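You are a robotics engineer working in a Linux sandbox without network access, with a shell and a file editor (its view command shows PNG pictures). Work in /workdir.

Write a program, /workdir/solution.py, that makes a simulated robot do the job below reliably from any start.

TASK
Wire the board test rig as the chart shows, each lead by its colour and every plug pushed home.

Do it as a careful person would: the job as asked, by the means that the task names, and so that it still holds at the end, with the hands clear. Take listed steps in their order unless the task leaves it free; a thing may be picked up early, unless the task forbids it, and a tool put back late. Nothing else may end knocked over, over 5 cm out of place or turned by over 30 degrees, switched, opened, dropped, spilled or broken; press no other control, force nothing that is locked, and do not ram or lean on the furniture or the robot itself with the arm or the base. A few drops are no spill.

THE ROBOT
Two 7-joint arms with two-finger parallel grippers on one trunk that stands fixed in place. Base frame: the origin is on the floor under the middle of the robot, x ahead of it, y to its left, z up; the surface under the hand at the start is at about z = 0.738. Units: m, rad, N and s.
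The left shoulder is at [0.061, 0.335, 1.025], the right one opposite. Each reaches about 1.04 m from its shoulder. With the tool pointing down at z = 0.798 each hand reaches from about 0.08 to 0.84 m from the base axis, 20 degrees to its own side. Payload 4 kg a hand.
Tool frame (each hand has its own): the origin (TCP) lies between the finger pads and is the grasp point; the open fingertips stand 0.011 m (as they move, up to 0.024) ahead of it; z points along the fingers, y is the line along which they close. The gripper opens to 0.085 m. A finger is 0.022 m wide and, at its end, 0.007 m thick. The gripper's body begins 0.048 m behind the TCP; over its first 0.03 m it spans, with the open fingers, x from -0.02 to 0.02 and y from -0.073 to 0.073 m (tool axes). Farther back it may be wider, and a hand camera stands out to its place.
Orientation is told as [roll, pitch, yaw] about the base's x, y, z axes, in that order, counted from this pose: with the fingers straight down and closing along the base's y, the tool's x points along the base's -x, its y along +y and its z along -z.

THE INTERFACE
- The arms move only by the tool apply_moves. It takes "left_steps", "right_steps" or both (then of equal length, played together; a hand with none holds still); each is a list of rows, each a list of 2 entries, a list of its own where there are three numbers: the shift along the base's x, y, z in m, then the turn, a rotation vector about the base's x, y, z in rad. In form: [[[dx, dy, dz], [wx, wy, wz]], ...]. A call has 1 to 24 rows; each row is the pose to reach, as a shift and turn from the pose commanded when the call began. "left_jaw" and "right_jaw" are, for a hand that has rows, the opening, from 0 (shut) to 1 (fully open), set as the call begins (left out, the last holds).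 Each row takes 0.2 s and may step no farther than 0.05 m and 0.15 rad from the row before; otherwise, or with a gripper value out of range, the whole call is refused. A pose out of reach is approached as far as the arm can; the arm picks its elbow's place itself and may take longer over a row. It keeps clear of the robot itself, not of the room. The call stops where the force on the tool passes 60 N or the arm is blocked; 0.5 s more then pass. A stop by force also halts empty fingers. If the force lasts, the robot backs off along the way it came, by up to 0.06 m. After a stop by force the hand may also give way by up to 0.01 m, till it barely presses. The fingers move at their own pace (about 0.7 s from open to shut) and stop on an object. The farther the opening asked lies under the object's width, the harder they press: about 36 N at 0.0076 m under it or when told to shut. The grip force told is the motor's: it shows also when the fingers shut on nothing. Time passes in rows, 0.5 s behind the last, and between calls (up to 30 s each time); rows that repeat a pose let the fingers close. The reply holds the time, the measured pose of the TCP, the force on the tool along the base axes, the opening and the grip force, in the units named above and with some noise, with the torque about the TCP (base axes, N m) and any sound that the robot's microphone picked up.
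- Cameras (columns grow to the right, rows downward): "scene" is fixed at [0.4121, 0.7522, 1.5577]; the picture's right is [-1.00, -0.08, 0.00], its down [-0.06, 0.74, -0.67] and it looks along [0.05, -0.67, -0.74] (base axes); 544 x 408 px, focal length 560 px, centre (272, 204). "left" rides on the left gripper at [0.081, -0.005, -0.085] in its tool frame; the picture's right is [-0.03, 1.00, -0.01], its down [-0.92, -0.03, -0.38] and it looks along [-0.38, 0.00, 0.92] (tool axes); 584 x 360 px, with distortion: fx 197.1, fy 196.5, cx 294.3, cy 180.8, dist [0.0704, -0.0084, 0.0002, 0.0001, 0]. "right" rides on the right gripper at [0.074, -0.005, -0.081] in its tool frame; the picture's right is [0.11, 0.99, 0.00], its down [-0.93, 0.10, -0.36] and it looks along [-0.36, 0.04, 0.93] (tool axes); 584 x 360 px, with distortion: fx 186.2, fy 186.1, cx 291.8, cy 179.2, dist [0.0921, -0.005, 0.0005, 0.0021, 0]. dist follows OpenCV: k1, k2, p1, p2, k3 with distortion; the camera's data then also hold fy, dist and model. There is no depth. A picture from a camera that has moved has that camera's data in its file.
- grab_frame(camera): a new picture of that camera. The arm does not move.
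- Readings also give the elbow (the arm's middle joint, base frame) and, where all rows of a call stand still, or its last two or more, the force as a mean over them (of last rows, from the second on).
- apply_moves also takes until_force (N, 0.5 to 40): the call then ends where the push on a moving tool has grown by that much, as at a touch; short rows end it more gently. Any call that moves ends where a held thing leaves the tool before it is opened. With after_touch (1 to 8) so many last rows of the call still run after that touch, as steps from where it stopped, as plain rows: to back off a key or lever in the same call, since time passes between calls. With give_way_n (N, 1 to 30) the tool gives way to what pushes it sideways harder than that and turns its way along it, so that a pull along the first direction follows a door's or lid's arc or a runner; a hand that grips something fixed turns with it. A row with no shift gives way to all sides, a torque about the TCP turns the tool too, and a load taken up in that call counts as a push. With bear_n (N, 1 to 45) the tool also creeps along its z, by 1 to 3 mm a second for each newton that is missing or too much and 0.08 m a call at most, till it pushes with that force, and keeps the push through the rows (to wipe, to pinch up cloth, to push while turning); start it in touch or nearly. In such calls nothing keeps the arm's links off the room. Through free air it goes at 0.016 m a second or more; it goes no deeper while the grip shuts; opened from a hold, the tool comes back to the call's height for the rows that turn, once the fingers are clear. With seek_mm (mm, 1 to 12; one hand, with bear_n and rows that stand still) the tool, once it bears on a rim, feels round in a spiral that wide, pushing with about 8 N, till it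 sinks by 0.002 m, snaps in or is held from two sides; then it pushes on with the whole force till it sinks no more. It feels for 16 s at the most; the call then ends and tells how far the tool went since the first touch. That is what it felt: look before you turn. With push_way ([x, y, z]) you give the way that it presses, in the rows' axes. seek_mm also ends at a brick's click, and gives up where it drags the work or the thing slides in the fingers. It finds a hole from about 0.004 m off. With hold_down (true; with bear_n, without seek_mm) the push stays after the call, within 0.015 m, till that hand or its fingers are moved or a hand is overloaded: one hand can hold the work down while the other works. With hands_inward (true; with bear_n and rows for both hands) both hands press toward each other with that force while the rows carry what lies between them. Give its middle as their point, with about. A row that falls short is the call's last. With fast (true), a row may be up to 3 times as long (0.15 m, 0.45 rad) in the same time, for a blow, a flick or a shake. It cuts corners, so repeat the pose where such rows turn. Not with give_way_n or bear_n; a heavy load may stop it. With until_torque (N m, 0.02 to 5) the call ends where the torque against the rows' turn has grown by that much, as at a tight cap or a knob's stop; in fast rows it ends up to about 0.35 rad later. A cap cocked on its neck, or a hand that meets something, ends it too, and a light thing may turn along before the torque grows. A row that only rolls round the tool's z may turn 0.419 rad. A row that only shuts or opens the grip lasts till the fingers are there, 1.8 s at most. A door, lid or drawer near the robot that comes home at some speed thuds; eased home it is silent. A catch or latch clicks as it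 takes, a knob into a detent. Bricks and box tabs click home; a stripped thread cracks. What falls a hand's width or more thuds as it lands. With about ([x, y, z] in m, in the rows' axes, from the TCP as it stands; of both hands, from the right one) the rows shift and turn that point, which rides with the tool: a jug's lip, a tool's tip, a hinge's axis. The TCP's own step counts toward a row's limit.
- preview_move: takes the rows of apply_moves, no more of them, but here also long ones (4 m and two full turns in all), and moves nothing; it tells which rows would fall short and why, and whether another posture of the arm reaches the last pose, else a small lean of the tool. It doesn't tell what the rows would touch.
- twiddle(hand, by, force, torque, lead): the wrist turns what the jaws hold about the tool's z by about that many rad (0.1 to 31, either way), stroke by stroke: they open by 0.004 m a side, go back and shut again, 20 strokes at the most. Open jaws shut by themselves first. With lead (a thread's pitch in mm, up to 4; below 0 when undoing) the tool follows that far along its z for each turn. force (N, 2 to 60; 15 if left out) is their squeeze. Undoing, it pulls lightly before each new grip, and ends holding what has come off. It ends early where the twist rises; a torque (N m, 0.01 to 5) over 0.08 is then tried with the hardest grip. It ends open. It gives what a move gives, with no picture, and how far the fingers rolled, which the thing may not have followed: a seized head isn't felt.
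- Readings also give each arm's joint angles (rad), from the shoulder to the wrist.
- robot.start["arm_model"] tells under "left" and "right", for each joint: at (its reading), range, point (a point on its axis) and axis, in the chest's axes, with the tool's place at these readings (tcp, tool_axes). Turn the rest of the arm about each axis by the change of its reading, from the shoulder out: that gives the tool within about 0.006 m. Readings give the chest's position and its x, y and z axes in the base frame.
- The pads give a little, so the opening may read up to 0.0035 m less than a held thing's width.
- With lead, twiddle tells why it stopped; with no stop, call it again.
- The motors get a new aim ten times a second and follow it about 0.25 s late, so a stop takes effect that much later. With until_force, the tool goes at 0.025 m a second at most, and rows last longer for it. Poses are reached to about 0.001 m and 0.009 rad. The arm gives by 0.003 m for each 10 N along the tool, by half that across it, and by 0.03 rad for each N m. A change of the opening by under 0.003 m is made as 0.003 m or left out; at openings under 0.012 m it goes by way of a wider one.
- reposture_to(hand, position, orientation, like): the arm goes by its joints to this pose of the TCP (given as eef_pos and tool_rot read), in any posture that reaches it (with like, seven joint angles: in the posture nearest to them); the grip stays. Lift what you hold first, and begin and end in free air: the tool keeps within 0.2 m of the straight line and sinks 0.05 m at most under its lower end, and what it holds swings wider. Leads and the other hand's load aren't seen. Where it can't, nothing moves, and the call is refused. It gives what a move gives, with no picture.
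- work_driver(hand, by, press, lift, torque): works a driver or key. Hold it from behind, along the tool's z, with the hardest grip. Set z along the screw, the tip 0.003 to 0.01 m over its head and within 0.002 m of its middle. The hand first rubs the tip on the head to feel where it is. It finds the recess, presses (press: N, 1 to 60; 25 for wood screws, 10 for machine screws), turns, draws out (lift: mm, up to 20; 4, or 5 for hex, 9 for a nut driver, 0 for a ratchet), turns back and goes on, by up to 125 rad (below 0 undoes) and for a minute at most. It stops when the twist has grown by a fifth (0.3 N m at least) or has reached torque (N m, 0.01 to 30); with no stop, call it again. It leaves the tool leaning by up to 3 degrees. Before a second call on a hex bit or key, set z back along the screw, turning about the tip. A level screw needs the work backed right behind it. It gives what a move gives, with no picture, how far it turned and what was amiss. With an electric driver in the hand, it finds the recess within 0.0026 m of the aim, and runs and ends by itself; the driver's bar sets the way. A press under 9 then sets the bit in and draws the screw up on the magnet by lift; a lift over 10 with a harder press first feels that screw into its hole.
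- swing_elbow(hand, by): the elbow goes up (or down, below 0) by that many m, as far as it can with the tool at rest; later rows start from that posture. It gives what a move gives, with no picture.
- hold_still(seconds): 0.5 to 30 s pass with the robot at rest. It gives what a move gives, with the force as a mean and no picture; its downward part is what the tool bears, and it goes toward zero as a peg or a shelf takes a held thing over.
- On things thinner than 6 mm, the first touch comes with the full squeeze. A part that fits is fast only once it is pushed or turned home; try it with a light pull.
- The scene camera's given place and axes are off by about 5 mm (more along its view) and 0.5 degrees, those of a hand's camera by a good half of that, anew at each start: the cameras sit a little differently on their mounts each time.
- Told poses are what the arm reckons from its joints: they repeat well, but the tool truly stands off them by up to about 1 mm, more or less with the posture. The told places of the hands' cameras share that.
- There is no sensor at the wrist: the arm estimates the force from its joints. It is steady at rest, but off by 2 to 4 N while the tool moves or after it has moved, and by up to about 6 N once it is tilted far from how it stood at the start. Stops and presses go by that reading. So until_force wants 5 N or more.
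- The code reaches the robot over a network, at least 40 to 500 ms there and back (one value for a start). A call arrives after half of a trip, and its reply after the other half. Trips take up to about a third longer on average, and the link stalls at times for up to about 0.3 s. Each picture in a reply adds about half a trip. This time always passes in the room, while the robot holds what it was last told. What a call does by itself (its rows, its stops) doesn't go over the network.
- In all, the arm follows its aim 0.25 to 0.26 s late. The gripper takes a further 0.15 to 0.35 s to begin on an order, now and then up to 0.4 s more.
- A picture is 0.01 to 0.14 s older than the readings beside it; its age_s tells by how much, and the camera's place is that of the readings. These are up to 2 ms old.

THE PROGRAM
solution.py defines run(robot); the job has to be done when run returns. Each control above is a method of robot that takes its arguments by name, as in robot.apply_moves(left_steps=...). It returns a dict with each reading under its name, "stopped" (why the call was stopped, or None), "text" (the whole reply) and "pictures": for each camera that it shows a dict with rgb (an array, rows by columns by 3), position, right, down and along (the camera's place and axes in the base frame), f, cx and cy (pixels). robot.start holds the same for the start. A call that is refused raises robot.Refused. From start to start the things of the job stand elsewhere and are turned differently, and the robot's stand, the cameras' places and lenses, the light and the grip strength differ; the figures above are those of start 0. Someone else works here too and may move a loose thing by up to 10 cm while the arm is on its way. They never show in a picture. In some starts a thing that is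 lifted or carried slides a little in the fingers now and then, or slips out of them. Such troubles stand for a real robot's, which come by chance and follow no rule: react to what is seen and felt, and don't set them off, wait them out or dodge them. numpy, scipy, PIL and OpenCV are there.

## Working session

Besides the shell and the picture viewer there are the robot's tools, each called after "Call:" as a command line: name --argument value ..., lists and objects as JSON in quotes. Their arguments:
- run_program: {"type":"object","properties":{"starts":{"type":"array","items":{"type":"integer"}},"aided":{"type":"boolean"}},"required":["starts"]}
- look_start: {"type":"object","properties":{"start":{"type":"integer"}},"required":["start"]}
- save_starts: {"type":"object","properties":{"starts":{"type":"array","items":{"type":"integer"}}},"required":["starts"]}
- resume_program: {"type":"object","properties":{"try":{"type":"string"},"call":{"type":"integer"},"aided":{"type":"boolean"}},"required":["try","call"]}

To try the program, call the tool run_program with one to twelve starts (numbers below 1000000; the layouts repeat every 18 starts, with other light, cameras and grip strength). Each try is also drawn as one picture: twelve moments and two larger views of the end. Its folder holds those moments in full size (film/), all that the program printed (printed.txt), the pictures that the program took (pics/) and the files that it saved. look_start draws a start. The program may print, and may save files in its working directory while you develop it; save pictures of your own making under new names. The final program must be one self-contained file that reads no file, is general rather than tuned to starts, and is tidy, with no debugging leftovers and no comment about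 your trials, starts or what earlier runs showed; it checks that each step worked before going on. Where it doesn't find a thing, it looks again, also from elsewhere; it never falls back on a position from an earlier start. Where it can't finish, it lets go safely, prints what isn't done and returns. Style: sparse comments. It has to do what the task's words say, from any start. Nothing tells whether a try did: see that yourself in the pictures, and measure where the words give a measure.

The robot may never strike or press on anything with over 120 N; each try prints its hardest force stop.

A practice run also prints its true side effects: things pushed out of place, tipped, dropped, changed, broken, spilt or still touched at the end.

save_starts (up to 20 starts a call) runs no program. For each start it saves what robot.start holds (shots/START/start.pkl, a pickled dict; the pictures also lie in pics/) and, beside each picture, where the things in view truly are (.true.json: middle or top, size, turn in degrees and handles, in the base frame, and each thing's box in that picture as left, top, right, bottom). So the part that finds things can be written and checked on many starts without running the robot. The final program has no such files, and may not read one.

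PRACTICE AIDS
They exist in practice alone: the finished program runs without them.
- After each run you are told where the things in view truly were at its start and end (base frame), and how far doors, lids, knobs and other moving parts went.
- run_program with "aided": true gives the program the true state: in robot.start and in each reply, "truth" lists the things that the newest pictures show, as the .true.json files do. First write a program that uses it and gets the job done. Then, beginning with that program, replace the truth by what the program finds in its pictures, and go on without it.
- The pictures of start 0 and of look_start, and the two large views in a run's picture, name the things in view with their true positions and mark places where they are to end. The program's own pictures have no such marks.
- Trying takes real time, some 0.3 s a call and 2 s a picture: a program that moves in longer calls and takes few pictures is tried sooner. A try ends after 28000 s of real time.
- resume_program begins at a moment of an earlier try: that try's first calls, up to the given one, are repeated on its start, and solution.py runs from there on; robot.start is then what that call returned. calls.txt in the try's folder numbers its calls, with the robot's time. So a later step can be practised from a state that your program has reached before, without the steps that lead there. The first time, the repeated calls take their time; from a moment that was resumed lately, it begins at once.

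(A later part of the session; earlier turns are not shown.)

View /workdir/tmp/a.png

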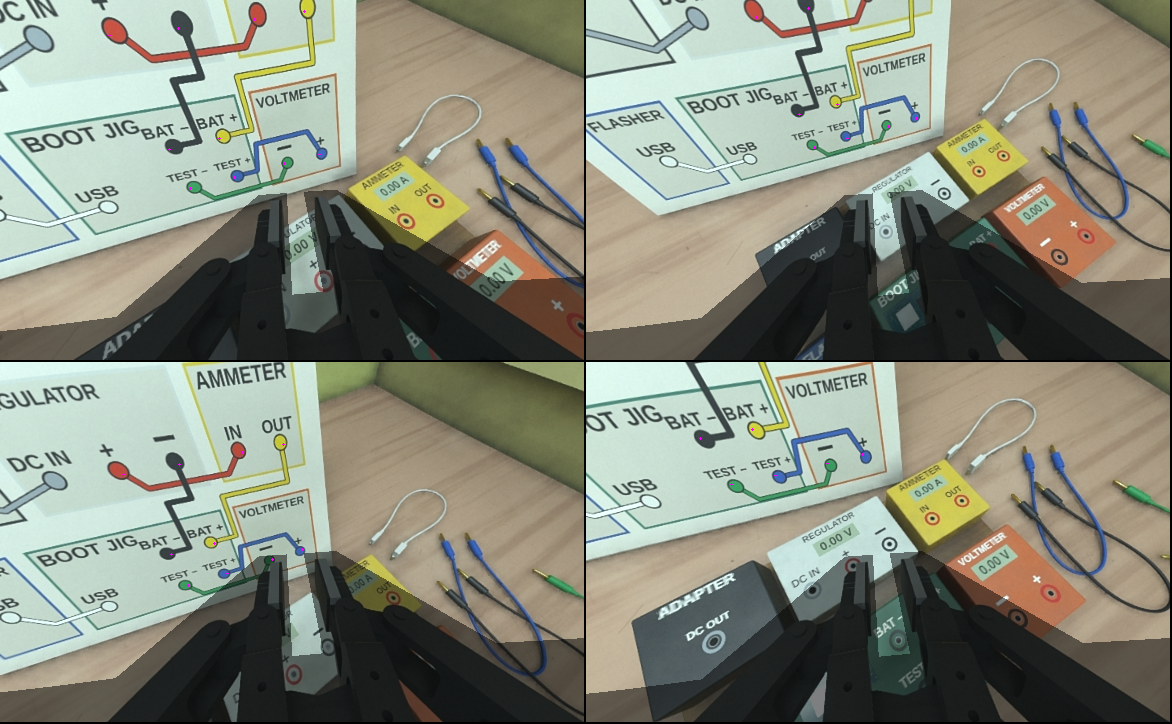

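```bash
cd /workdir; cat b.sh; wc -l src/*.py; cat src/a_geom.py src/b_rig.py
```

```text
./build.sh src/a_geom.py src/b_rig.py src/b_room.py src/c_arm.py src/d_motion.py src/e_plugs.py src/f_survey.py src/g_hands.py src/h_job.py "$@"
  110 src/a_geom.py
  144 src/b_rig.py
  105 src/b_room.py
   74 src/c_arm.py
  310 src/d_motion.py
  188 src/e_plugs.py
   68 src/f_survey.py
  219 src/g_hands.py
  147 src/h_job.py
 1365 total
from collections import namedtuple

import cv2
import numpy as np
from scipy import ndimage
from scipy.optimize import least_squares, linear_sum_assignment, minimize
from scipy.spatial.transform import Rotation

DOWN = np.diag([-1.0, 1.0, -1.0])
UP = np.array([0.0, 0.0, 1.0])
HANDS = ("left", "right")


def unit(v):
    v = np.asarray(v, float)
    return v / max(np.linalg.norm(v), 1e-12)


def rot(vec):
    return cv2.Rodrigues(np.asarray(vec, float))[0]


def rot_z(angle):
    return rot([0, 0, angle])


def rot_y(angle):
    return rot([0, angle, 0])


def rotvec(matrix):
    return Rotation.from_matrix(matrix).as_rotvec()


def wrap(angle):
    return (angle + np.pi) % (2 * np.pi) - np.pi


class Frame:
    """An upright frame: its origin and its turn about the vertical."""

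    def __init__(self, x, y, z, yaw):
        self.centre, self.yaw, self.axes = np.array([x, y, z]), yaw, rot_z(yaw)

    def world(self, local):
        return np.asarray(local, float) @ self.axes.T + self.centre

    def local(self, points):
        return (np.asarray(points, float) - self.centre) @ self.axes


class View:
    """A picture with its camera's pose and lens."""

    def __init__(self, data):
        self.rgb = np.ascontiguousarray(data["rgb"])
        self.pos = np.array(data["position"], float)
        u, _, vt = np.linalg.svd(np.column_stack([data["right"], data["down"], data["along"]]))
        self.axes = u @ vt
        self.f = np.array([data["f"], data.get("fy", data["f"])], float)
        self.c = np.array([data["cx"], data["cy"]], float)
        self.dist = np.array(data.get("dist", np.zeros(5)), float)
        self.tool, self.width = None, None

    def project(self, points):
        q = (np.asarray(points, float) - self.pos) @ self.axes
        z = np.maximum(q[..., 2], 1e-4)
        x, y = q[..., 0] / z, q[..., 1] / z
        r2 = np.minimum(x * x + y * y, 3.2)
        k1, k2, p1, p2, k3 = self.dist
        gain = 1 + r2 * (k1 + r2 * (k2 + r2 * k3))
        u = x * gain + 2 * p1 * x * y + p2 * (r2 + 2 * x * x)
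        v = y * gain + p1 * (r2 + 2 * y * y) + 2 * p2 * x * y
        return np.stack([u, v], -1) * self.f + self.c

    def rays(self, pixels):
        pixels = np.asarray(pixels, float)
        matrix = np.array([[self.f[0], 0, self.c[0]], [0, self.f[1], self.c[1]], [0, 0, 1]])
        flat = cv2.undistortPointsIter(pixels.reshape(-1, 1, 2), matrix, self.dist, None, None,
                                       (cv2.TERM_CRITERIA_COUNT, 20, 0))[:, 0]
        rays = np.column_stack([flat, np.ones(len(flat))]) @ self.axes.T
        rays /= np.linalg.norm(rays, axis=1, keepdims=True)
        return rays.reshape(pixels.shape[:-1] + (3,))

    def all_rays(self):
        h, w = self.rgb.shape[:2]
        coarse = np.stack(np.meshgrid(*[(np.arange(n // 4) + 0.5) * n / (n // 4) - 0.5 for n in (w, h)]), -1)
        return cv2.resize(self.rays(coarse), (w, h))

    def past_fingers(self, rays):
        """Which rays the camera's own gripper lets by."""
        if self.tool is None:
            return np.ones(rays.shape[:-1], bool)
        eye, rays = (self.pos - self.tool[0]) @ self.tool[1], rays @ self.tool[1]
        front, back = [eye + rays * ((x - eye[0]) / np.minimum(rays[..., :1], -1e-6)) for x in (0.012, -0.012)]
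        end = 0.027 - 1.75 * self.width ** 2
        inside = np.abs(back[..., 1]) < np.minimum(self.width / 2 - 0.003, 0.065 + front[..., 2])
        outside = np.abs(front[..., 1]) > self.width / 2 + 0.014 + 0.55 * (end - front[..., 2])
        return (front[..., 2] > end) | (inside | outside) & (front[..., 2] > -0.04)

    def on_plane(self, rays, z):
        return self.pos + rays * ((z - self.pos[2]) / np.minimum(rays[..., 2:], -1e-6))

    def sample(self, points, image=None):
        """The picture's values at a grid of points in the room, and where it shows them."""
        image = self.rgb if image is None else image
        uv = np.clip(self.project(points), -9, 9999).astype(np.float32)
        h, w = image.shape[:2]
        seen = (uv[..., 0] >= 0) & (uv[..., 0] <= w - 1) & (uv[..., 1] >= 0) & (uv[..., 1] <= h - 1)
        return cv2.remap(image, uv, None, cv2.INTER_LINEAR, borderMode=cv2.BORDER_REPLICATE), seen
from a_geom import *

# The rig in its own frame (mm): x away from the reader of its labels, y to the left.
MODULES = {
    "adapter": ((18, 100, 72, 170), (60, 60, 66)),
    "regulator": ((18, 100, -72, 60), (185, 187, 192)),
    "ammeter": ((18, 100, -170, -84), (190, 165, 55)),
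    "flasher": ((-100, -6, 104, 170), (70, 100, 170)),
    "jig": ((-100, -6, -72, 92), (75, 125, 110)),
    "voltmeter": ((-100, -6, -170, -84), (200, 105, 70)),
}
RED, BLACK, GREY, WHITE = (185, 55, 55), (45, 45, 48), (135, 138, 150), (230, 230, 235)
# Socket: place, module, ring colour, ring radius.
SOCKETS = {
    "DC OUT": ((48, 122), "adapter", GREY, 7.1),
    "DC IN": ((42, 38), "regulator", GREY, 7.1),
    "REGULATOR +": ((42, -6), "regulator", RED, 7.1),
    "REGULATOR -": ((42, -50), "regulator", BLACK, 7.1),
    "AMMETER IN": ((42, -107), "ammeter", RED, 7.1),
    "AMMETER OUT": ((42, -149), "ammeter", RED, 7.1),
    "FLASHER USB": ((-60, 138), "flasher", WHITE, 9.4),
    "JIG USB": ((-78, 68), "jig", WHITE, 7.1),
    "BAT -": ((-38, -6), "jig", BLACK, 7.1),
    "BAT +": ((-38, -50), "jig", RED, 7.1),
    "TEST -": ((-80, -6), "jig", BLACK, 7.1),
    "TEST +": ((-80, -50), "jig", RED, 7.1),
    "VOLTMETER -": ((-80, -107), "voltmeter", BLACK, 7.1),
    "VOLTMETER +": ((-80, -149), "voltmeter", RED, 7.1),
}
RIG_HEIGHT = 0.050
NOMINAL_TABLE = 0.738


class Rig(Frame):
    """The rig's frame lies in the middle of its modules' tops."""

    def __init__(self, x, y, z, yaw):
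        super().__init__(x, y, z, yaw)
        self.top, self.table = z, z - RIG_HEIGHT

    def socket(self, name):
        return self.world([*np.divide(SOCKETS[name][0], 1000), 0])


def plane_grid(centre, half_x, half_y, step, yaw=0.0):
    u = np.arange(-round(half_x / step), round(half_x / step) + 1) * step
    v = np.arange(-round(half_y / step), round(half_y / step) + 1) * step
    grid = np.stack(np.broadcast_arrays(u[:, None], v[None], 0.0), -1)
    return grid @ rot_z(yaw).T + centre


def log_colour(rgb):
    """Log brightness and two log colour differences."""
    r, g, b = np.moveaxis(np.log(np.asarray(rgb, np.float32) + 12), -1, 0)
    return np.stack([(r + g + b) / 3, r - g, (r + g) / 2 - b], -1)


def spot_rig(view):
    """Coarse pose of the rig from the colours of its modules, with a score up to 1."""
    step, z = 0.005, NOMINAL_TABLE + RIG_HEIGHT
    want = log_colour([colour for _, colour in MODULES.values()])
    want -= want.mean(0)
    best = (0.0, None)
    for yaw in np.radians(np.arange(-75, 76, 2.0)):
        grid = plane_grid(np.array([0.5, 0, z]), 0.36, 0.5, step, yaw)
        rgb, seen = view.sample(grid)
        image = log_colour(rgb)
        means, spread, inside = [], 0, 1
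        for (x0, x1, y0, y1), _ in MODULES.values():
            size = (int((y1 - y0) / 1000 / step) | 1, int((x1 - x0) / 1000 / step) | 1)
            shift = (-round((x0 + x1) / 2000 / step), -round((y0 + y1) / 2000 / step))
            mean = cv2.blur(image, size)
            means.append(np.roll(mean, shift, (0, 1)))
            spread = spread + np.roll((cv2.blur(image ** 2, size) - mean ** 2).sum(-1), shift, (0, 1))
            inside = inside * np.roll(seen, shift, (0, 1))
        means = np.array(means) - np.mean(means, 0)
        energy = ((means ** 2).sum((0, 3)) + spread + 0.02) * (want ** 2).sum()
        score = inside * np.einsum("mijc,mc->ij", means, want) / np.sqrt(energy)
        at = np.unravel_index(score.argmax(), score.shape)
        if score[at] > best[0]:
            best = (score[at], Rig(*grid[at], yaw))
    return best


def peak(score):
    """Place of a map's highest value, finer than its cells, and that value."""
    i, j = np.unravel_index(score.argmax(), score.shape)
    if not (0 < i < score.shape[0] - 1 and 0 < j < score.shape[1] - 1):
        return np.array([i, j], float), -1.0
    fine = [0.5 * (a - c) / min(a - 2 * b + c, -1e-9) for a, b, c in (score[i - 1:i + 2, j], score[i, j - 1:j + 2])]
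    return np.array([i, j]) + fine, score[i, j]


def find_ring(view, rig, name, reach):
    """Where a socket's ring shows in the plane of the tops, and how well it matches."""
    _, module, colour, radius = SOCKETS[name]
    step = 0.0003
    half = round((radius + 3.2) / 1000 / step)
    size = half * step + reach
    grid = plane_grid(rig.socket(name), size, size, step)
    rgb, seen = view.sample(grid)
    if seen.mean() < 0.8:
        return rig.socket(name), -1.0
    image = rgb.astype(np.float32) @ unit(np.subtract(colour, MODULES[module][1])).astype(np.float32)
    off = np.abs(np.hypot(*np.mgrid[-half:half + 1, -half:half + 1]) * step * 1000 - radius)
    ring = np.exp(-0.5 * (off / 1.3) ** 2).astype(np.float32)
    score = cv2.matchTemplate(image, ring, cv2.TM_CCOEFF_NORMED, mask=(off < 2.8).astype(np.float32))
    at, value = peak(np.nan_to_num(score, nan=0, posinf=0, neginf=0))
    return grid[half, half] + [*(at * step), 0], value


def find_rings(view, rig, reach):
    """Pixels of the sockets that show clearly."""
    found = {}
    for name in SOCKETS:
        point, score = find_ring(view, rig, name, reach)
        if score > 0.6:
            found[name] = view.project(point)
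    return found


def corrected(view, mount):
    """The view with its camera shifted and turned on its mount, in the camera's own axes."""
    other = object.__new__(View)
    other.__dict__.update(view.__dict__, pos=view.pos + view.axes @ mount[:3], axes=view.axes @ rot(mount[3:]))
    return other


def adjust(rig, shots):
    """Fits the rig's pose and both cameras' mounts to the rings in (hand, view, rings) shots."""
    def unpack(x):
        return Rig(*x[:4]), dict(zip(HANDS, x[4:16].reshape(2, 6))), x[16:].reshape(-1, 6)

    def residuals(x):
        fit, mounts, play = unpack(x)
        out = [(x[4:16].reshape(2, 6) / [0.004, 0.004, 0.005, 0.006, 0.006, 0.006]).ravel() * 0.3,
               (play / [0.0004, 0.0004, 0.0004, 0.001, 0.001, 0.001]).ravel() * 0.3]
        for (hand, view, rings), extra in zip(shots, play):
            points = np.array([fit.socket(name) for name in rings])
            out.append((corrected(view, mounts[hand] + extra).project(points) - list(rings.values())).ravel())
        return np.concatenate(out)

    start = np.concatenate([rig.centre, [rig.yaw], np.zeros(12 + 6 * len(shots))])
    return unpack(least_squares(residuals, start, loss="soft_l1", f_scale=0.5, x_scale=0.001).x)
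```

```bash
cd /workdir; cat src/b_room.py src/c_arm.py src/d_motion.py
```

```text
from b_rig import *

BENCH_DEPTH, BENCH_WIDTH = 0.79, 1.24
CHART_WIDTH, CHART_HEIGHT, CHART_DEPTH, CHART_LEAN = 0.42, 0.265, 0.195, np.radians(30)
# The chart draws the rig: scale, and the place of the rig's middle, up its face and to the left.
CHART_SCALE, CHART_MIDDLE = np.array([1.107, 1.075]), np.array([0.142, 0.0])
INKS = {"red": (190, 55, 55), "black": (45, 48, 55), "yellow": (210, 190, 55), "green": (55, 145, 85), "blue": (55, 90, 185)}
BANANA_SOCKETS = [name for name, socket in SOCKETS.items() if socket[2] in (RED, BLACK)]
MODULE_BOX = np.array([[-0.1, -0.17, -RIG_HEIGHT], [0.1, 0.17, 0]])
BOARD_BOX = np.array([[-0.11, -0.18, -RIG_HEIGHT], [0.11, 0.18, 0.012 - RIG_HEIGHT]])


def hits_box(frame, box, origin, rays, margin):
    origin, rays = frame.local(origin), rays @ frame.axes + 1e-9
    near, far = (box[0] - margin - origin) / rays, (box[1] + margin - origin) / rays
    return np.minimum(near, far).max(-1).clip(0) < np.maximum(near, far).min(-1)


def past_rig(view, rig, rays):
    return ~hits_box(rig, MODULE_BOX, view.pos, rays, 0.003) & ~hits_box(rig, BOARD_BOX, view.pos, rays, 0.003)


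def find_bench(views, rig):
    """The frame at the bench's near right corner, from the edges of its top."""
    step, best, images = 0.006, (0.0, None), []
    depth, width = round(BENCH_DEPTH / step), round(BENCH_WIDTH / step)
    for view in views:
        rays = view.all_rays()
        clear = view.past_fingers(rays) & past_rig(view, rig, rays)
        x, y, _ = np.abs(rig.local(view.on_plane(rays, rig.table))).transpose(2, 0, 1)
        beside = clear & (x < 0.14) & (y < 0.4)
        if beside.sum() > 500:
            image = log_colour(cv2.blur(view.rgb, (3, 3))) - log_colour(np.median(view.rgb[beside], 0))
            images.append((view, np.where(clear[..., None], image, np.nan)))
    for yaw in np.radians(np.arange(-30, 31, 1.0)):
        grid = plane_grid(rig.world([0, 0, -RIG_HEIGHT]) + 0.125 * rot_z(yaw)[:, 0], 0.54, 0.85, step, yaw)
        edges = np.zeros((2, 2) + grid.shape[:2], np.float32)
        looks = np.ones((2, 1) + grid.shape[:2], np.float32)
        for view, image in images:
            colour, seen = view.sample(grid, image)
            wooden = np.exp(-(colour ** 2) @ np.float32([2, 20, 20]))
            for axis in (0, 1):
                jump = np.sqrt((np.roll(colour, 1, axis) - np.roll(colour, -1, axis)) ** 2 @ np.float32([1, 4, 4]))
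                looks[axis] += seen & np.isfinite(jump)
                for end, inward in enumerate((-3, 3)):
                    edges[axis, end] += np.nan_to_num(np.clip(jump - 0.06, 0, 0.2) * seen * np.roll(wooden, inward, axis))
        edges /= looks
        rows, columns = edges[0].cumsum(2), edges[1].cumsum(1)
        rows, columns = rows[:, :, width:] - rows[:, :, :-width], columns[:, depth:] - columns[:, :-depth]
        score = rows[0, :-depth] + 0.5 * rows[1, depth:] + columns[0, :, :-width] + columns[1, :, width:]
        at = np.unravel_index(score.argmax(), score.shape)
        if score[at] > best[0]:
            best = (score[at], Frame(*grid[at], yaw))
    return best[1]


def chart_dots():
    """Where the chart marks the banana sockets, in the frame at the middle of its foot."""
    up, left = (np.array([SOCKETS[name][0] for name in BANANA_SOCKETS]) / 1000 * CHART_SCALE + CHART_MIDDLE).T
    return np.column_stack([up * np.sin(CHART_LEAN), left, up * np.cos(CHART_LEAN)])


def find_chart(views, rig, bench):
    """The chart's frame, from the pattern of its dots."""
    images = []
    for view in views:
        paper = np.log(view.rgb.min(-1) + np.float32(12))
        blobs = cv2.GaussianBlur(paper, (0, 0), 6) - cv2.GaussianBlur(paper, (0, 0), 2)
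        images.append(np.clip(blobs, 0, 0.4) * view.past_fingers(view.all_rays()))

    def score(places, yaw):
        points = places.reshape(-1, 1, 3) + chart_dots() @ rot_z(yaw).T
        return np.sqrt(sum(np.multiply(*view.sample(points, image)) for view, image in zip(views, images))).mean(1)

    places = plane_grid(rig.world([0, 0, -RIG_HEIGHT]) + 0.22 * bench.axes[:, 0], 0.14, 0.25, 0.005, bench.yaw).reshape(-1, 3)
    yaws = bench.yaw + np.radians(np.arange(-30, 31, 2.0))
    scores = np.array([score(places, yaw) for yaw in yaws])
    turn, at = np.unravel_index(scores.argmax(), scores.shape)
    start = np.array([*places[at, :2], yaws[turn]])
    x, y, yaw = minimize(lambda p: -score(np.array([*p[:2], rig.table]), p[2])[0], start, method="Nelder-Mead", options={
        "initial_simplex": start + np.vstack([np.zeros(3), np.diag([0.003, 0.003, 0.02])])}).x
    return Frame(x, y, rig.table, yaw)


def read_chart(views, chart):
    """The two sockets of each lead, or None where the chart can't be made out."""
    dots = chart.world(chart_dots())
    ring = np.array([[np.sin(CHART_LEAN) * np.sin(a), np.cos(a), np.cos(CHART_LEAN) * np.sin(a)]
                     for a in np.linspace(0, 2 * np.pi, 16, endpoint=False)]) @ chart.axes.T
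    total, count = 0, 0
    for view in views:
        ink, paper = [view.sample(dots[:, None] + radius * ring) for radius in (0.003, 0.013)]
        seen = paper[1].all(1) & view.past_fingers(dots[:, None] + 0.013 * ring - view.pos).all(1)
        total += seen[:, None] * (log_colour(ink[0].mean(1)) - log_colour(np.percentile(paper[0], 70, axis=1)))
        count += seen[:, None]
    if not np.all(count):
        return None
    inks = np.repeat(log_colour(list(INKS.values())) - log_colour([195] * 3), 2, 0)
    tints = total / np.maximum(np.linalg.norm(total, axis=1, keepdims=True), 0.4 * count)
    likeness = tints @ inks.T / np.linalg.norm(inks, axis=1)
    order = linear_sum_assignment(-likeness.T)[1]
    if likeness[order, range(len(order))].min() < 0.8:
        return None
    wiring = {colour: [BANANA_SOCKETS[i] for i in pair] for colour, pair in zip(INKS, order.reshape(-1, 2))}
    return {**wiring, "grey": ["DC OUT", "DC IN"], "white": ["FLASHER USB", "JIG USB"]}
from b_room import *


def tool_axes(yaw, pitch=0.0):
    """Tool turned by yaw from the start pose, then leant; with pitch over 0 its camera is uppermost."""
    return rot_z(yaw) @ rot_y(pitch) @ DOWN


def turns(axis, angles):
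    """Rotation matrices about one axis for many angles."""
    k = np.cross(np.eye(3), axis)
    angles = np.asarray(angles)[..., None, None]
    return np.eye(3) + np.sin(angles) * k + (1 - np.cos(angles)) * (k @ k)


class Arm:
    """Kinematics of one arm, for many postures at once."""

    def __init__(self, model, chest):
        self.limits = np.array(model["range"])
        self.points = np.array(model["point"] + [model["tcp"]]) + chest
        self.hinges = np.array([unit(a) for a in model["axis"]])
        self.tool = np.array(model["tool_axes"]).T
        points, hinges, tool = self.forward(-np.array([model["at"]]))
        self.points, self.hinges, self.tool = points[0], hinges[0], tool[0]
        self.signs = np.sign(self.hinges.sum(1))
        self.shoulder = self.points[1]
        self.upper, self.fore, self.hand = np.diff(self.points[1::2, 2])

    def forward(self, q):
        """The joints' places and the TCP, the joints' axes, and the tool's axes."""
        turn = np.broadcast_to(np.eye(3), (len(q), 3, 3))
        points, hinges = [np.broadcast_to(self.points[0], (len(q), 3))], []
        for j in range(7):
            hinges.append(turn @ self.hinges[j])
            turn = turn @ turns(self.hinges[j], q[:, j])
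            points.append(points[-1] + turn @ (self.points[j + 1] - self.points[j]))
        return np.stack(points, 1), np.stack(hinges, 1), turn @ self.tool

    def settle(self, q, pos, axes, rounds=4):
        """The nearest postures that reach the pose, and which of them got there."""
        for _ in range(rounds):
            points, hinges, tool = self.forward(q)
            twist = 0.5 * np.cross(tool, np.broadcast_to(axes, tool.shape), axis=1).sum(2)
            error = np.concatenate([pos - points[:, 7], 0.3 * twist], 1)
            jac = np.concatenate([np.cross(hinges, points[:, 7:] - points[:, :7]), 0.3 * hinges], 2)
            gram = jac.transpose(0, 2, 1) @ jac + 1e-4 * np.eye(6)
            q = q + np.clip((jac @ np.linalg.solve(gram, error[..., None]))[..., 0], -0.4, 0.4)
        return q, np.linalg.norm(error, axis=1) < 0.003

    def inverse(self, pos, axes):
        """Postures within the joints' ranges that reach the pose, with the elbow all round."""
        span = pos - self.hand * axes[:, 2] - self.shoulder
        d = np.linalg.norm(span)
        along = (d * d + self.upper ** 2 - self.fore ** 2) / (2 * d)
        if not 0.24 < d < self.upper + self.fore - 0.004:
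            return np.empty((0, 7))
        side = unit(np.cross(UP, span))
        swing = np.radians(np.arange(-105, 106, 15.0))[:, None]
        elbow = span / d * along + np.sqrt(self.upper ** 2 - along ** 2) * (
            np.cos(swing) * np.cross(span / d, side) + np.sin(swing) * side)
        elbow, flips = np.tile(elbow, (4, 1)), np.repeat([[1, 1, 1], [1, 1, -1], [-1, 1, 1], [-1, 1, -1]], len(swing), 0)
        turn, angles = np.broadcast_to(np.eye(3), (len(elbow), 3, 3)), []
        for link, flip in zip((elbow, span - elbow, np.broadcast_to(axes[:, 2], elbow.shape)), flips.T):
            x, y, z = np.einsum("nij,ni->jn", turn, link)
            angles += [np.arctan2(y * flip, x * flip), flip * np.arctan2(np.hypot(x, y), z)]
            turn = turn @ turns(UP, angles[-2]) @ turns([0, 1.0, 0], angles[-1])
        rest = turn.transpose(0, 2, 1) @ axes @ self.tool.T
        q = np.column_stack(angles + [np.arctan2(rest[:, 1, 0], rest[:, 0, 0])]) * self.signs
        q, reached = self.settle(q[self.slack(q) > 0], pos, axes, 3)
        return q[reached & (self.slack(q) > 0.02)]

    def slack(self, q):
        return np.minimum(q - self.limits[:, 0], self.limits[:, 1] - q).min(-1)
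from c_arm import *

FULL_OPENING = 0.085
FINGER_END, FINGER_HALF = 0.0237, 0.011
# Spheres (x, y, z, radius) that cover the hand behind its fingertips, in the tool's axes.
HAND_SPHERES = np.array([
    [0, 0.018, -0.012, 0.012], [0, -0.018, -0.012, 0.012], [0, 0.035, -0.045, 0.02], [0, -0.035, -0.045, 0.02],
    [0, 0.05, -0.075, 0.022], [0, -0.05, -0.075, 0.022], [0, 0, -0.05, 0.02], [0, 0, -0.095, 0.04],
    [0, 0, -0.135, 0.045], [0, 0, -0.185, 0.047], [0, 0, -0.245, 0.05], [0, 0, -0.31, 0.06],
    [0.084, 0, -0.097, 0.024], [0.055, 0.025, -0.16, 0.028], [0.055, -0.025, -0.16, 0.028], [-0.05, 0, -0.1, 0.022]])
ARM_RADII = np.concatenate([HAND_SPHERES[:, 3], [0.05, 0.05, 0.055, 0.075, 0.07, 0.065, 0.065, 0.07]])

Plan = namedtuple("Plan", "cost hand index path posture way")


class Trouble(Exception):
    """A step did not work."""


def other(hand):
    return HANDS[1 - HANDS.index(hand)]


def aim_axes(aim):
    """Tool axes of aims given as (x, y, z, yaw, pitch)."""
    aim = np.asarray(aim)
    return turns(UP, aim[..., 3]) @ turns([0, 1.0, 0], aim[..., 4]) @ DOWN


def aim_at(point, held, yaw, pitch):
    """The aim that brings a point given in the tool's axes to a point in the room."""
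    return np.array([*(point - tool_axes(yaw, pitch) @ held), yaw, pitch])


def raised(aim, height):
    return np.asarray(aim) + [0, 0, height, 0, 0]


def box_distance(points, half):
    d = np.abs(points) - half
    return np.linalg.norm(np.maximum(d, 0), axis=-1) + np.minimum(d.max(-1), 0)


def spheres(points, tool):
    hand = points[:, 7, None] + HAND_SPHERES[:, :3] @ tool.transpose(0, 2, 1)
    share = np.array([0.25, 0.5, 0.75, 1])[:, None]
    links = [points[:, a, None] + (points[:, b] - points[:, a])[:, None] * share for a, b in ((5, 3), (3, 1))]
    return np.concatenate([hand] + links, 1)


class Room:
    """What the arms keep clear of. The bench's frame lies at its near right corner, the chart's at its foot."""

    def __init__(self, rig, bench, chart):
        self.rig, self.bench, self.chart = rig, bench, chart
        self.filled = {}

    def on_bench(self, points):
        """How far points are inside the edges of the bench's top."""
        local = self.bench.local(points)[..., :2]
        return np.minimum(local, [BENCH_DEPTH, BENCH_WIDTH] - local).min(-1)

    def from_board(self, points):
        return box_distance(self.rig.local(points)[..., :2], BOARD_BOX[1, :2])

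    def distance(self, points):
        rig = self.rig
        local = rig.local(points)
        gaps = [points[..., 2] - rig.table, box_distance(local + [0, 0, 0.05], [0.103, 0.173, 0.05])]
        for name in self.filled:
            gaps.append(box_distance(points - rig.socket(name), [0, 0, 0.035]) - 0.007)
        x, y, z = np.moveaxis(self.chart.local(points), -1, 0)
        face = z * np.sin(CHART_LEAN) - x * np.cos(CHART_LEAN)
        gaps.append(np.maximum.reduce([face, np.abs(y) - CHART_WIDTH / 2, z - 0.27]) - 0.012)
        gaps.append(self.bench.local(points)[..., 1] - 0.03)
        gaps.append(np.hypot(points[..., 0] + 0.03, points[..., 1]) - 0.06)
        return np.minimum.reduce(gaps)


class Body:
    """The robot's two arms: where they are aimed, and how they get elsewhere."""

    def __init__(self, robot, start):
        self.robot, self.state, self.room, self.heard = robot, start, None, ""
        self.arms = {h: Arm(start["arm_model"][h], start["chest position"]) for h in HANDS}
        self.mounts = {h: np.zeros(6) for h in HANDS}
        self.told, self.aims, self.eyes = {}, {h: np.zeros(5) for h in HANDS}, {}
        for hand in HANDS:
            self.resync(hand)
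            view, (pos, axes) = View(start["pictures"][hand]), self.pose(hand)
            self.eyes[hand] = ((view.pos - pos) @ axes, view.axes[:, 2] @ axes)

    def note(self, reply):
        self.state = reply
        self.heard += " " + str(reply.get("heard", ""))

    def pose(self, hand):
        turn = Rotation.from_euler("xyz", self.state[hand + "_tool_rot"]).as_matrix()
        return np.array(self.state[hand + "_eef_pos"]), turn @ DOWN

    def joints(self, hand):
        return np.array(self.state[hand + "_joint angles"])

    def width(self, hand):
        return self.state[hand + "_width"]

    def force(self, hand):
        return np.array(self.state[hand + "_wrist_force"])

    def resync(self, hand):
        pos, axes = self.told[hand] = self.pose(hand)
        yaw = np.arctan2(-axes[0, 1], axes[1, 1])
        last = self.aims[hand][3]
        self.aims[hand] = np.array([*pos, last + wrap(yaw - last), np.arctan2(axes[2, 0], -axes[2, 2])])

    def look(self, camera):
        view = View(self.robot.grab_frame(camera=camera)["pictures"][camera])
        if camera in HANDS:
            view = corrected(view, self.mounts[camera])
            view.tool, view.width = self.pose(camera), self.width(camera)
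        return view

    def move(self, hand, *aims, step=0.04, jaw=None, **options):
        """Goes straight from aim to aim; tells whether the hand got there unstopped."""
        rows, last = [], self.aims[hand]
        for aim in aims:
            d = np.asarray(aim) - last
            count = int(max(np.linalg.norm(d[:3]) / step, np.linalg.norm(d[3:]) / 0.13)) + 1
            rows += [last + d * (i + 1) / count for i in range(count)]
            last = rows[-1]
        if jaw is not None:
            options[hand + "_jaw"] = min(jaw / FULL_OPENING, 1.0)
        for chunk in np.array_split(rows, -(-len(rows) // 24)):
            pos, axes = self.told[hand]
            steps = [[(row[:3] - pos).tolist(), rotvec(aim_axes(row) @ axes.T).tolist()] for row in chunk]
            self.note(self.robot.apply_moves(**{hand + "_steps": steps}, **options))
            self.aims[hand], self.told[hand] = chunk[-1], (chunk[-1][:3], aim_axes(chunk[-1]))
            if self.state["stopped"] or "out of reach" in self.state["text"]:
                self.resync(hand)
                return False
        return True

    def travel(self, hand, *aims, **options):
        if not self.move(hand, *aims, **options):
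            raise Trouble("the %s hand didn't get there: %s" % (hand, self.state["stopped"] or "out of reach"))

    def shift(self, hand, by, **options):
        return self.move(hand, self.aims[hand] + [*by, 0, 0], **options)

    def grip(self, hand, opening):
        self.shift(hand, [0, 0, 0], jaw=opening)

    def risk(self, hand, q, rival=None):
        """A cost for each posture: small in the open, infinite where it would touch or pass a joint's end."""
        arm = self.arms[hand]
        points, hinges, tool = arm.forward(q)
        centres = spheres(points, tool)
        gaps = self.room.distance(centres) - ARM_RADII
        near_hand, near_arm = gaps[:, :16].min(1), gaps[:, 16:].min(1)
        if rival is not False:
            rival = self.joints(other(hand)) if rival is None else rival
            others = spheres(*self.arms[other(hand)].forward(rival[None])[::2])[0]
            squares = (centres ** 2).sum(-1)[..., None] + (others ** 2).sum(-1) - 2 * centres @ others.T
            apart = np.sqrt(np.abs(squares)) - ARM_RADII - ARM_RADII[:, None]
            near_arm = np.minimum(near_arm, apart.min((1, 2)) - 0.015)
        slack = arm.slack(q)
        cost = (np.maximum(1 - near_hand / 0.015, 0) + np.maximum(1 - near_arm / 0.04, 0) + np.maximum(1 - slack / 0.2, 0)
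                + np.maximum(1 - q[:, 3] / 0.6, 0) + 0.5 * hinges[:, 3, 2] ** 4 + 0.04 * q[:, 0] ** 2)
        return np.where((near_hand < 0) | (near_arm < 0) | (slack < 0), np.inf, cost)

    def simulate(self, hand, q, paths, rival=None):
        """Where the arm's joints end up along each path of aims, the worst risk on it, and their travel."""
        arm, q = self.arms[hand], q.copy()
        wrists = np.linalg.norm(paths[..., :3] - arm.hand * aim_axes(paths)[..., 2] - arm.shoulder, axis=-1)
        worst, travel = np.where(wrists.max(1) < arm.upper + arm.fore, 0, np.inf), np.zeros(len(q))
        for begin, end in zip(paths.swapaxes(0, 1), paths.swapaxes(0, 1)[1:]):
            d = end - begin
            counts = (np.maximum(np.linalg.norm(d[:, :3], axis=1) / 0.04, np.linalg.norm(d[:, 3:], axis=1) / 0.2) + 1) // 1
            for i in range(1, int(counts.max()) + 1):
                live = np.flatnonzero(np.isfinite(worst) & (counts >= i))
                if not len(live):
                    break
                aims = begin[live] + d[live] * (i / counts[live, None])
                new, reached = arm.settle(q[live], aims[:, :3], aim_axes(aims))
                jump = np.abs(new - q[live]).max(1)
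                cost = self.risk(hand, new, rival) + 4 * np.maximum(jump - 0.35, 0)
                worst[live] = np.maximum(worst[live], np.where(reached & (jump < 0.7), cost, np.inf))
                travel[live] += jump
                q[live] = new
        return q, worst, travel

    def approaches(self, hand, aim):
        """Ways from the present aim to another: straight or over the top, turning either way round."""
        now, ways = self.aims[hand], []
        turn = wrap(aim[3] - now[3])
        for yaw in (now[3] + turn, now[3] + turn - np.copysign(2 * np.pi, turn)):
            end = np.array([*aim[:3], yaw, aim[4]])
            far = np.linalg.norm(end[:2] - now[:2]) > 0.06 or abs(yaw - now[3]) > 0.6
            height = self.room.rig.top + 0.13 if far else 0
            ways.append([now] + [raised(a, max(height - a[2], 0)) for a in (now, end)] + [end])
        return np.array(ways)

    def ease(self, hand, aim):
        """The least risk of any posture at this aim, the other arm left aside."""
        return self.risk(hand, self.arms[hand].inverse(aim[:3], aim_axes(aim)), False).min(initial=np.inf)

    def plan(self, hand, paths, costs, rival=None):
        """Ranks the ways to take up and follow one of the paths, if need be in another posture."""
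        arm, now = self.arms[hand], self.joints(hand)
        paths = np.array(paths, float)
        firsts, which = np.unique(paths[:, 0], axis=0, return_inverse=True)

        def ranked(starts):
            options = [(i, *start) for k, *start in starts if np.isfinite(start[2]) for i in np.flatnonzero(which == k)]
            if not options:
                return []
            index, postures, ways, efforts = zip(*options)
            _, risks, travels = self.simulate(hand, np.array(postures), paths[list(index)], rival)
            totals = np.take(costs, index) + efforts + risks + 0.05 * travels
            return [Plan(totals[i], hand, index[i], paths[index[i]], postures[i], ways[i])
                    for i in np.argsort(totals)[:20] if np.isfinite(totals[i])]

        ways = np.concatenate([self.approaches(hand, aim) for aim in firsts])
        ends, risks, travels = self.simulate(hand, np.tile(now, (len(ways), 1)), ways)
        plans = ranked([(i // 2, ends[i], ways[i], 0.5 * risks[i] + 0.08 * travels[i]) for i in range(len(ways))])
        if not (plans and plans[0].cost < min(costs) + 1.4):
            postures = [arm.inverse(aim[:3], aim_axes(aim)) for aim in firsts]
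            plans += ranked([(k, q, None, 0.9 + 0.5 * risk + 0.2 * np.abs(q - now).max())
                             for k, some in enumerate(postures) for q, risk in zip(some, self.risk(hand, some))])
        return plans

    def joint_route(self, hand, goal):
        """Postures to pass on the way to another, such that the hand stays high and clear."""
        arm, now = self.arms[hand], self.joints(hand)
        ends = arm.forward(np.array([now, goal]))[0][:, 7]
        rng = np.random.default_rng(0)
        vias = (now + goal) / 2 + rng.normal(size=(150, 7)) * np.linspace(0, 1, 150)[:, None] * [1, 0.6, 1, 0.6, 1, 1, 0.5]
        share = np.linspace(0, 1, 13)[1:, None, None]
        q = np.concatenate([now + (vias - now) * share, vias + (goal - vias) * share])
        flat = q.reshape(-1, 7)
        points, _, tool = arm.forward(flat)
        from_ends = np.linalg.norm(points[:, 7, None] - ends, axis=-1)
        floor = np.minimum((ends[:, 2] - 0.012 + 0.5 * from_ends).min(1), self.room.rig.top + 0.12)
        wide = (points[:, 7, 2] < floor) | (points[:, 7, 0] < 0.2) | (np.abs(points[:, 5:, 1]).max(1) > 0.65)
        risks = np.where(wide, np.inf, self.risk(hand, flat)).reshape(q.shape[:2]).max(0)
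        totals = risks + 0.3 * (np.abs(vias - now).max(1) + np.abs(goal - vias).max(1)) + np.linspace(0, 0.3, 150)
        best = totals.argmin()
        if not np.isfinite(totals[best]):
            return None
        track = np.concatenate([ends[:1], points[:, 7].reshape(len(q), -1, 3)[:, best]])
        stops = [0]
        while stops[-1] < len(q):
            a = stops[-1]
            b = len(q) if best == 0 or a >= len(share) else len(share)
            while b > a + 1 and (np.linalg.norm(track[a:b + 1] - np.linspace(track[a], track[b], b + 1 - a), axis=1).max() > 0.12
                                 or track[a:b + 1, 2].min() < min(track[a, 2], track[b, 2]) - 0.03):
                b -= 1
            stops.append(b)
        return q[np.array(stops[1:]) - 1, best]

    def take_up(self, plan, jaw):
        """Brings the arm to a plan's first aim in the plan's posture."""
        hand, aim = plan.hand, plan.path[0]
        if plan.way is not None:
            self.travel(hand, *plan.way[1:], jaw=jaw)
        else:
            route = self.joint_route(hand, plan.posture)
            if route is None:
                return False
            self.grip(hand, jaw)
            points, _, tools = self.arms[hand].forward(route)
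            points[-1, 7], tools[-1] = aim[:3], aim_axes(aim)
            for q, pos, axes in zip(route, points[:, 7], tools):
                try:
                    self.note(self.robot.reposture_to(
                        hand=hand, position=pos.tolist(), like=q.tolist(),
                        orientation=Rotation.from_matrix(axes @ DOWN).as_euler("xyz").tolist()))
                except self.robot.Refused as refusal:
                    raise Trouble("the %s arm can't change its posture: %s" % (hand, refusal))
                self.resync(hand)
                if self.state["stopped"]:
                    raise Trouble("the %s arm was stopped on its way" % hand)
        self.aims[hand], self.told[hand] = aim.copy(), (aim[:3], aim_axes(aim))
        return True

    def start_best(self, plans, jaw=None):
        for plan in sorted(plans, key=lambda plan: plan.cost):
            if self.take_up(plan, jaw):
                return plan
        raise Trouble("no arm can get there")

    def go(self, hand, aims, costs, jaw=None):
        """Goes to the best of several aims."""
        return self.start_best(self.plan(hand, np.array(aims)[:, None], costs), jaw)

    def choose(self, hand, paths, costs, rival=None):
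        """The index of the best path that goes on from the present aim and posture."""
        paths = np.array([[self.aims[hand], *path] for path in paths])
        _, risks, travels = self.simulate(hand, np.tile(self.joints(hand), (len(paths), 1)), paths, rival)
        totals = costs + risks + 0.05 * travels
        if not np.isfinite(totals.min()):
            raise Trouble("the %s arm finds no clear way on" % hand)
        return totals.argmin()

    def look_at(self, hand, point, distance, yaws, pitches):
        """A picture of a point; earlier yaws and pitches (degrees) are liked better."""
        eye, along = self.eyes[hand]
        aims = [aim_at(point, eye + distance * along, *np.radians([yaw, pitch])) for yaw in yaws for pitch in pitches]
        self.go(hand, aims, [0.25 * (i + j) for i in range(len(yaws)) for j in range(len(pitches))], jaw=0.02)
        return self.look(hand)
```

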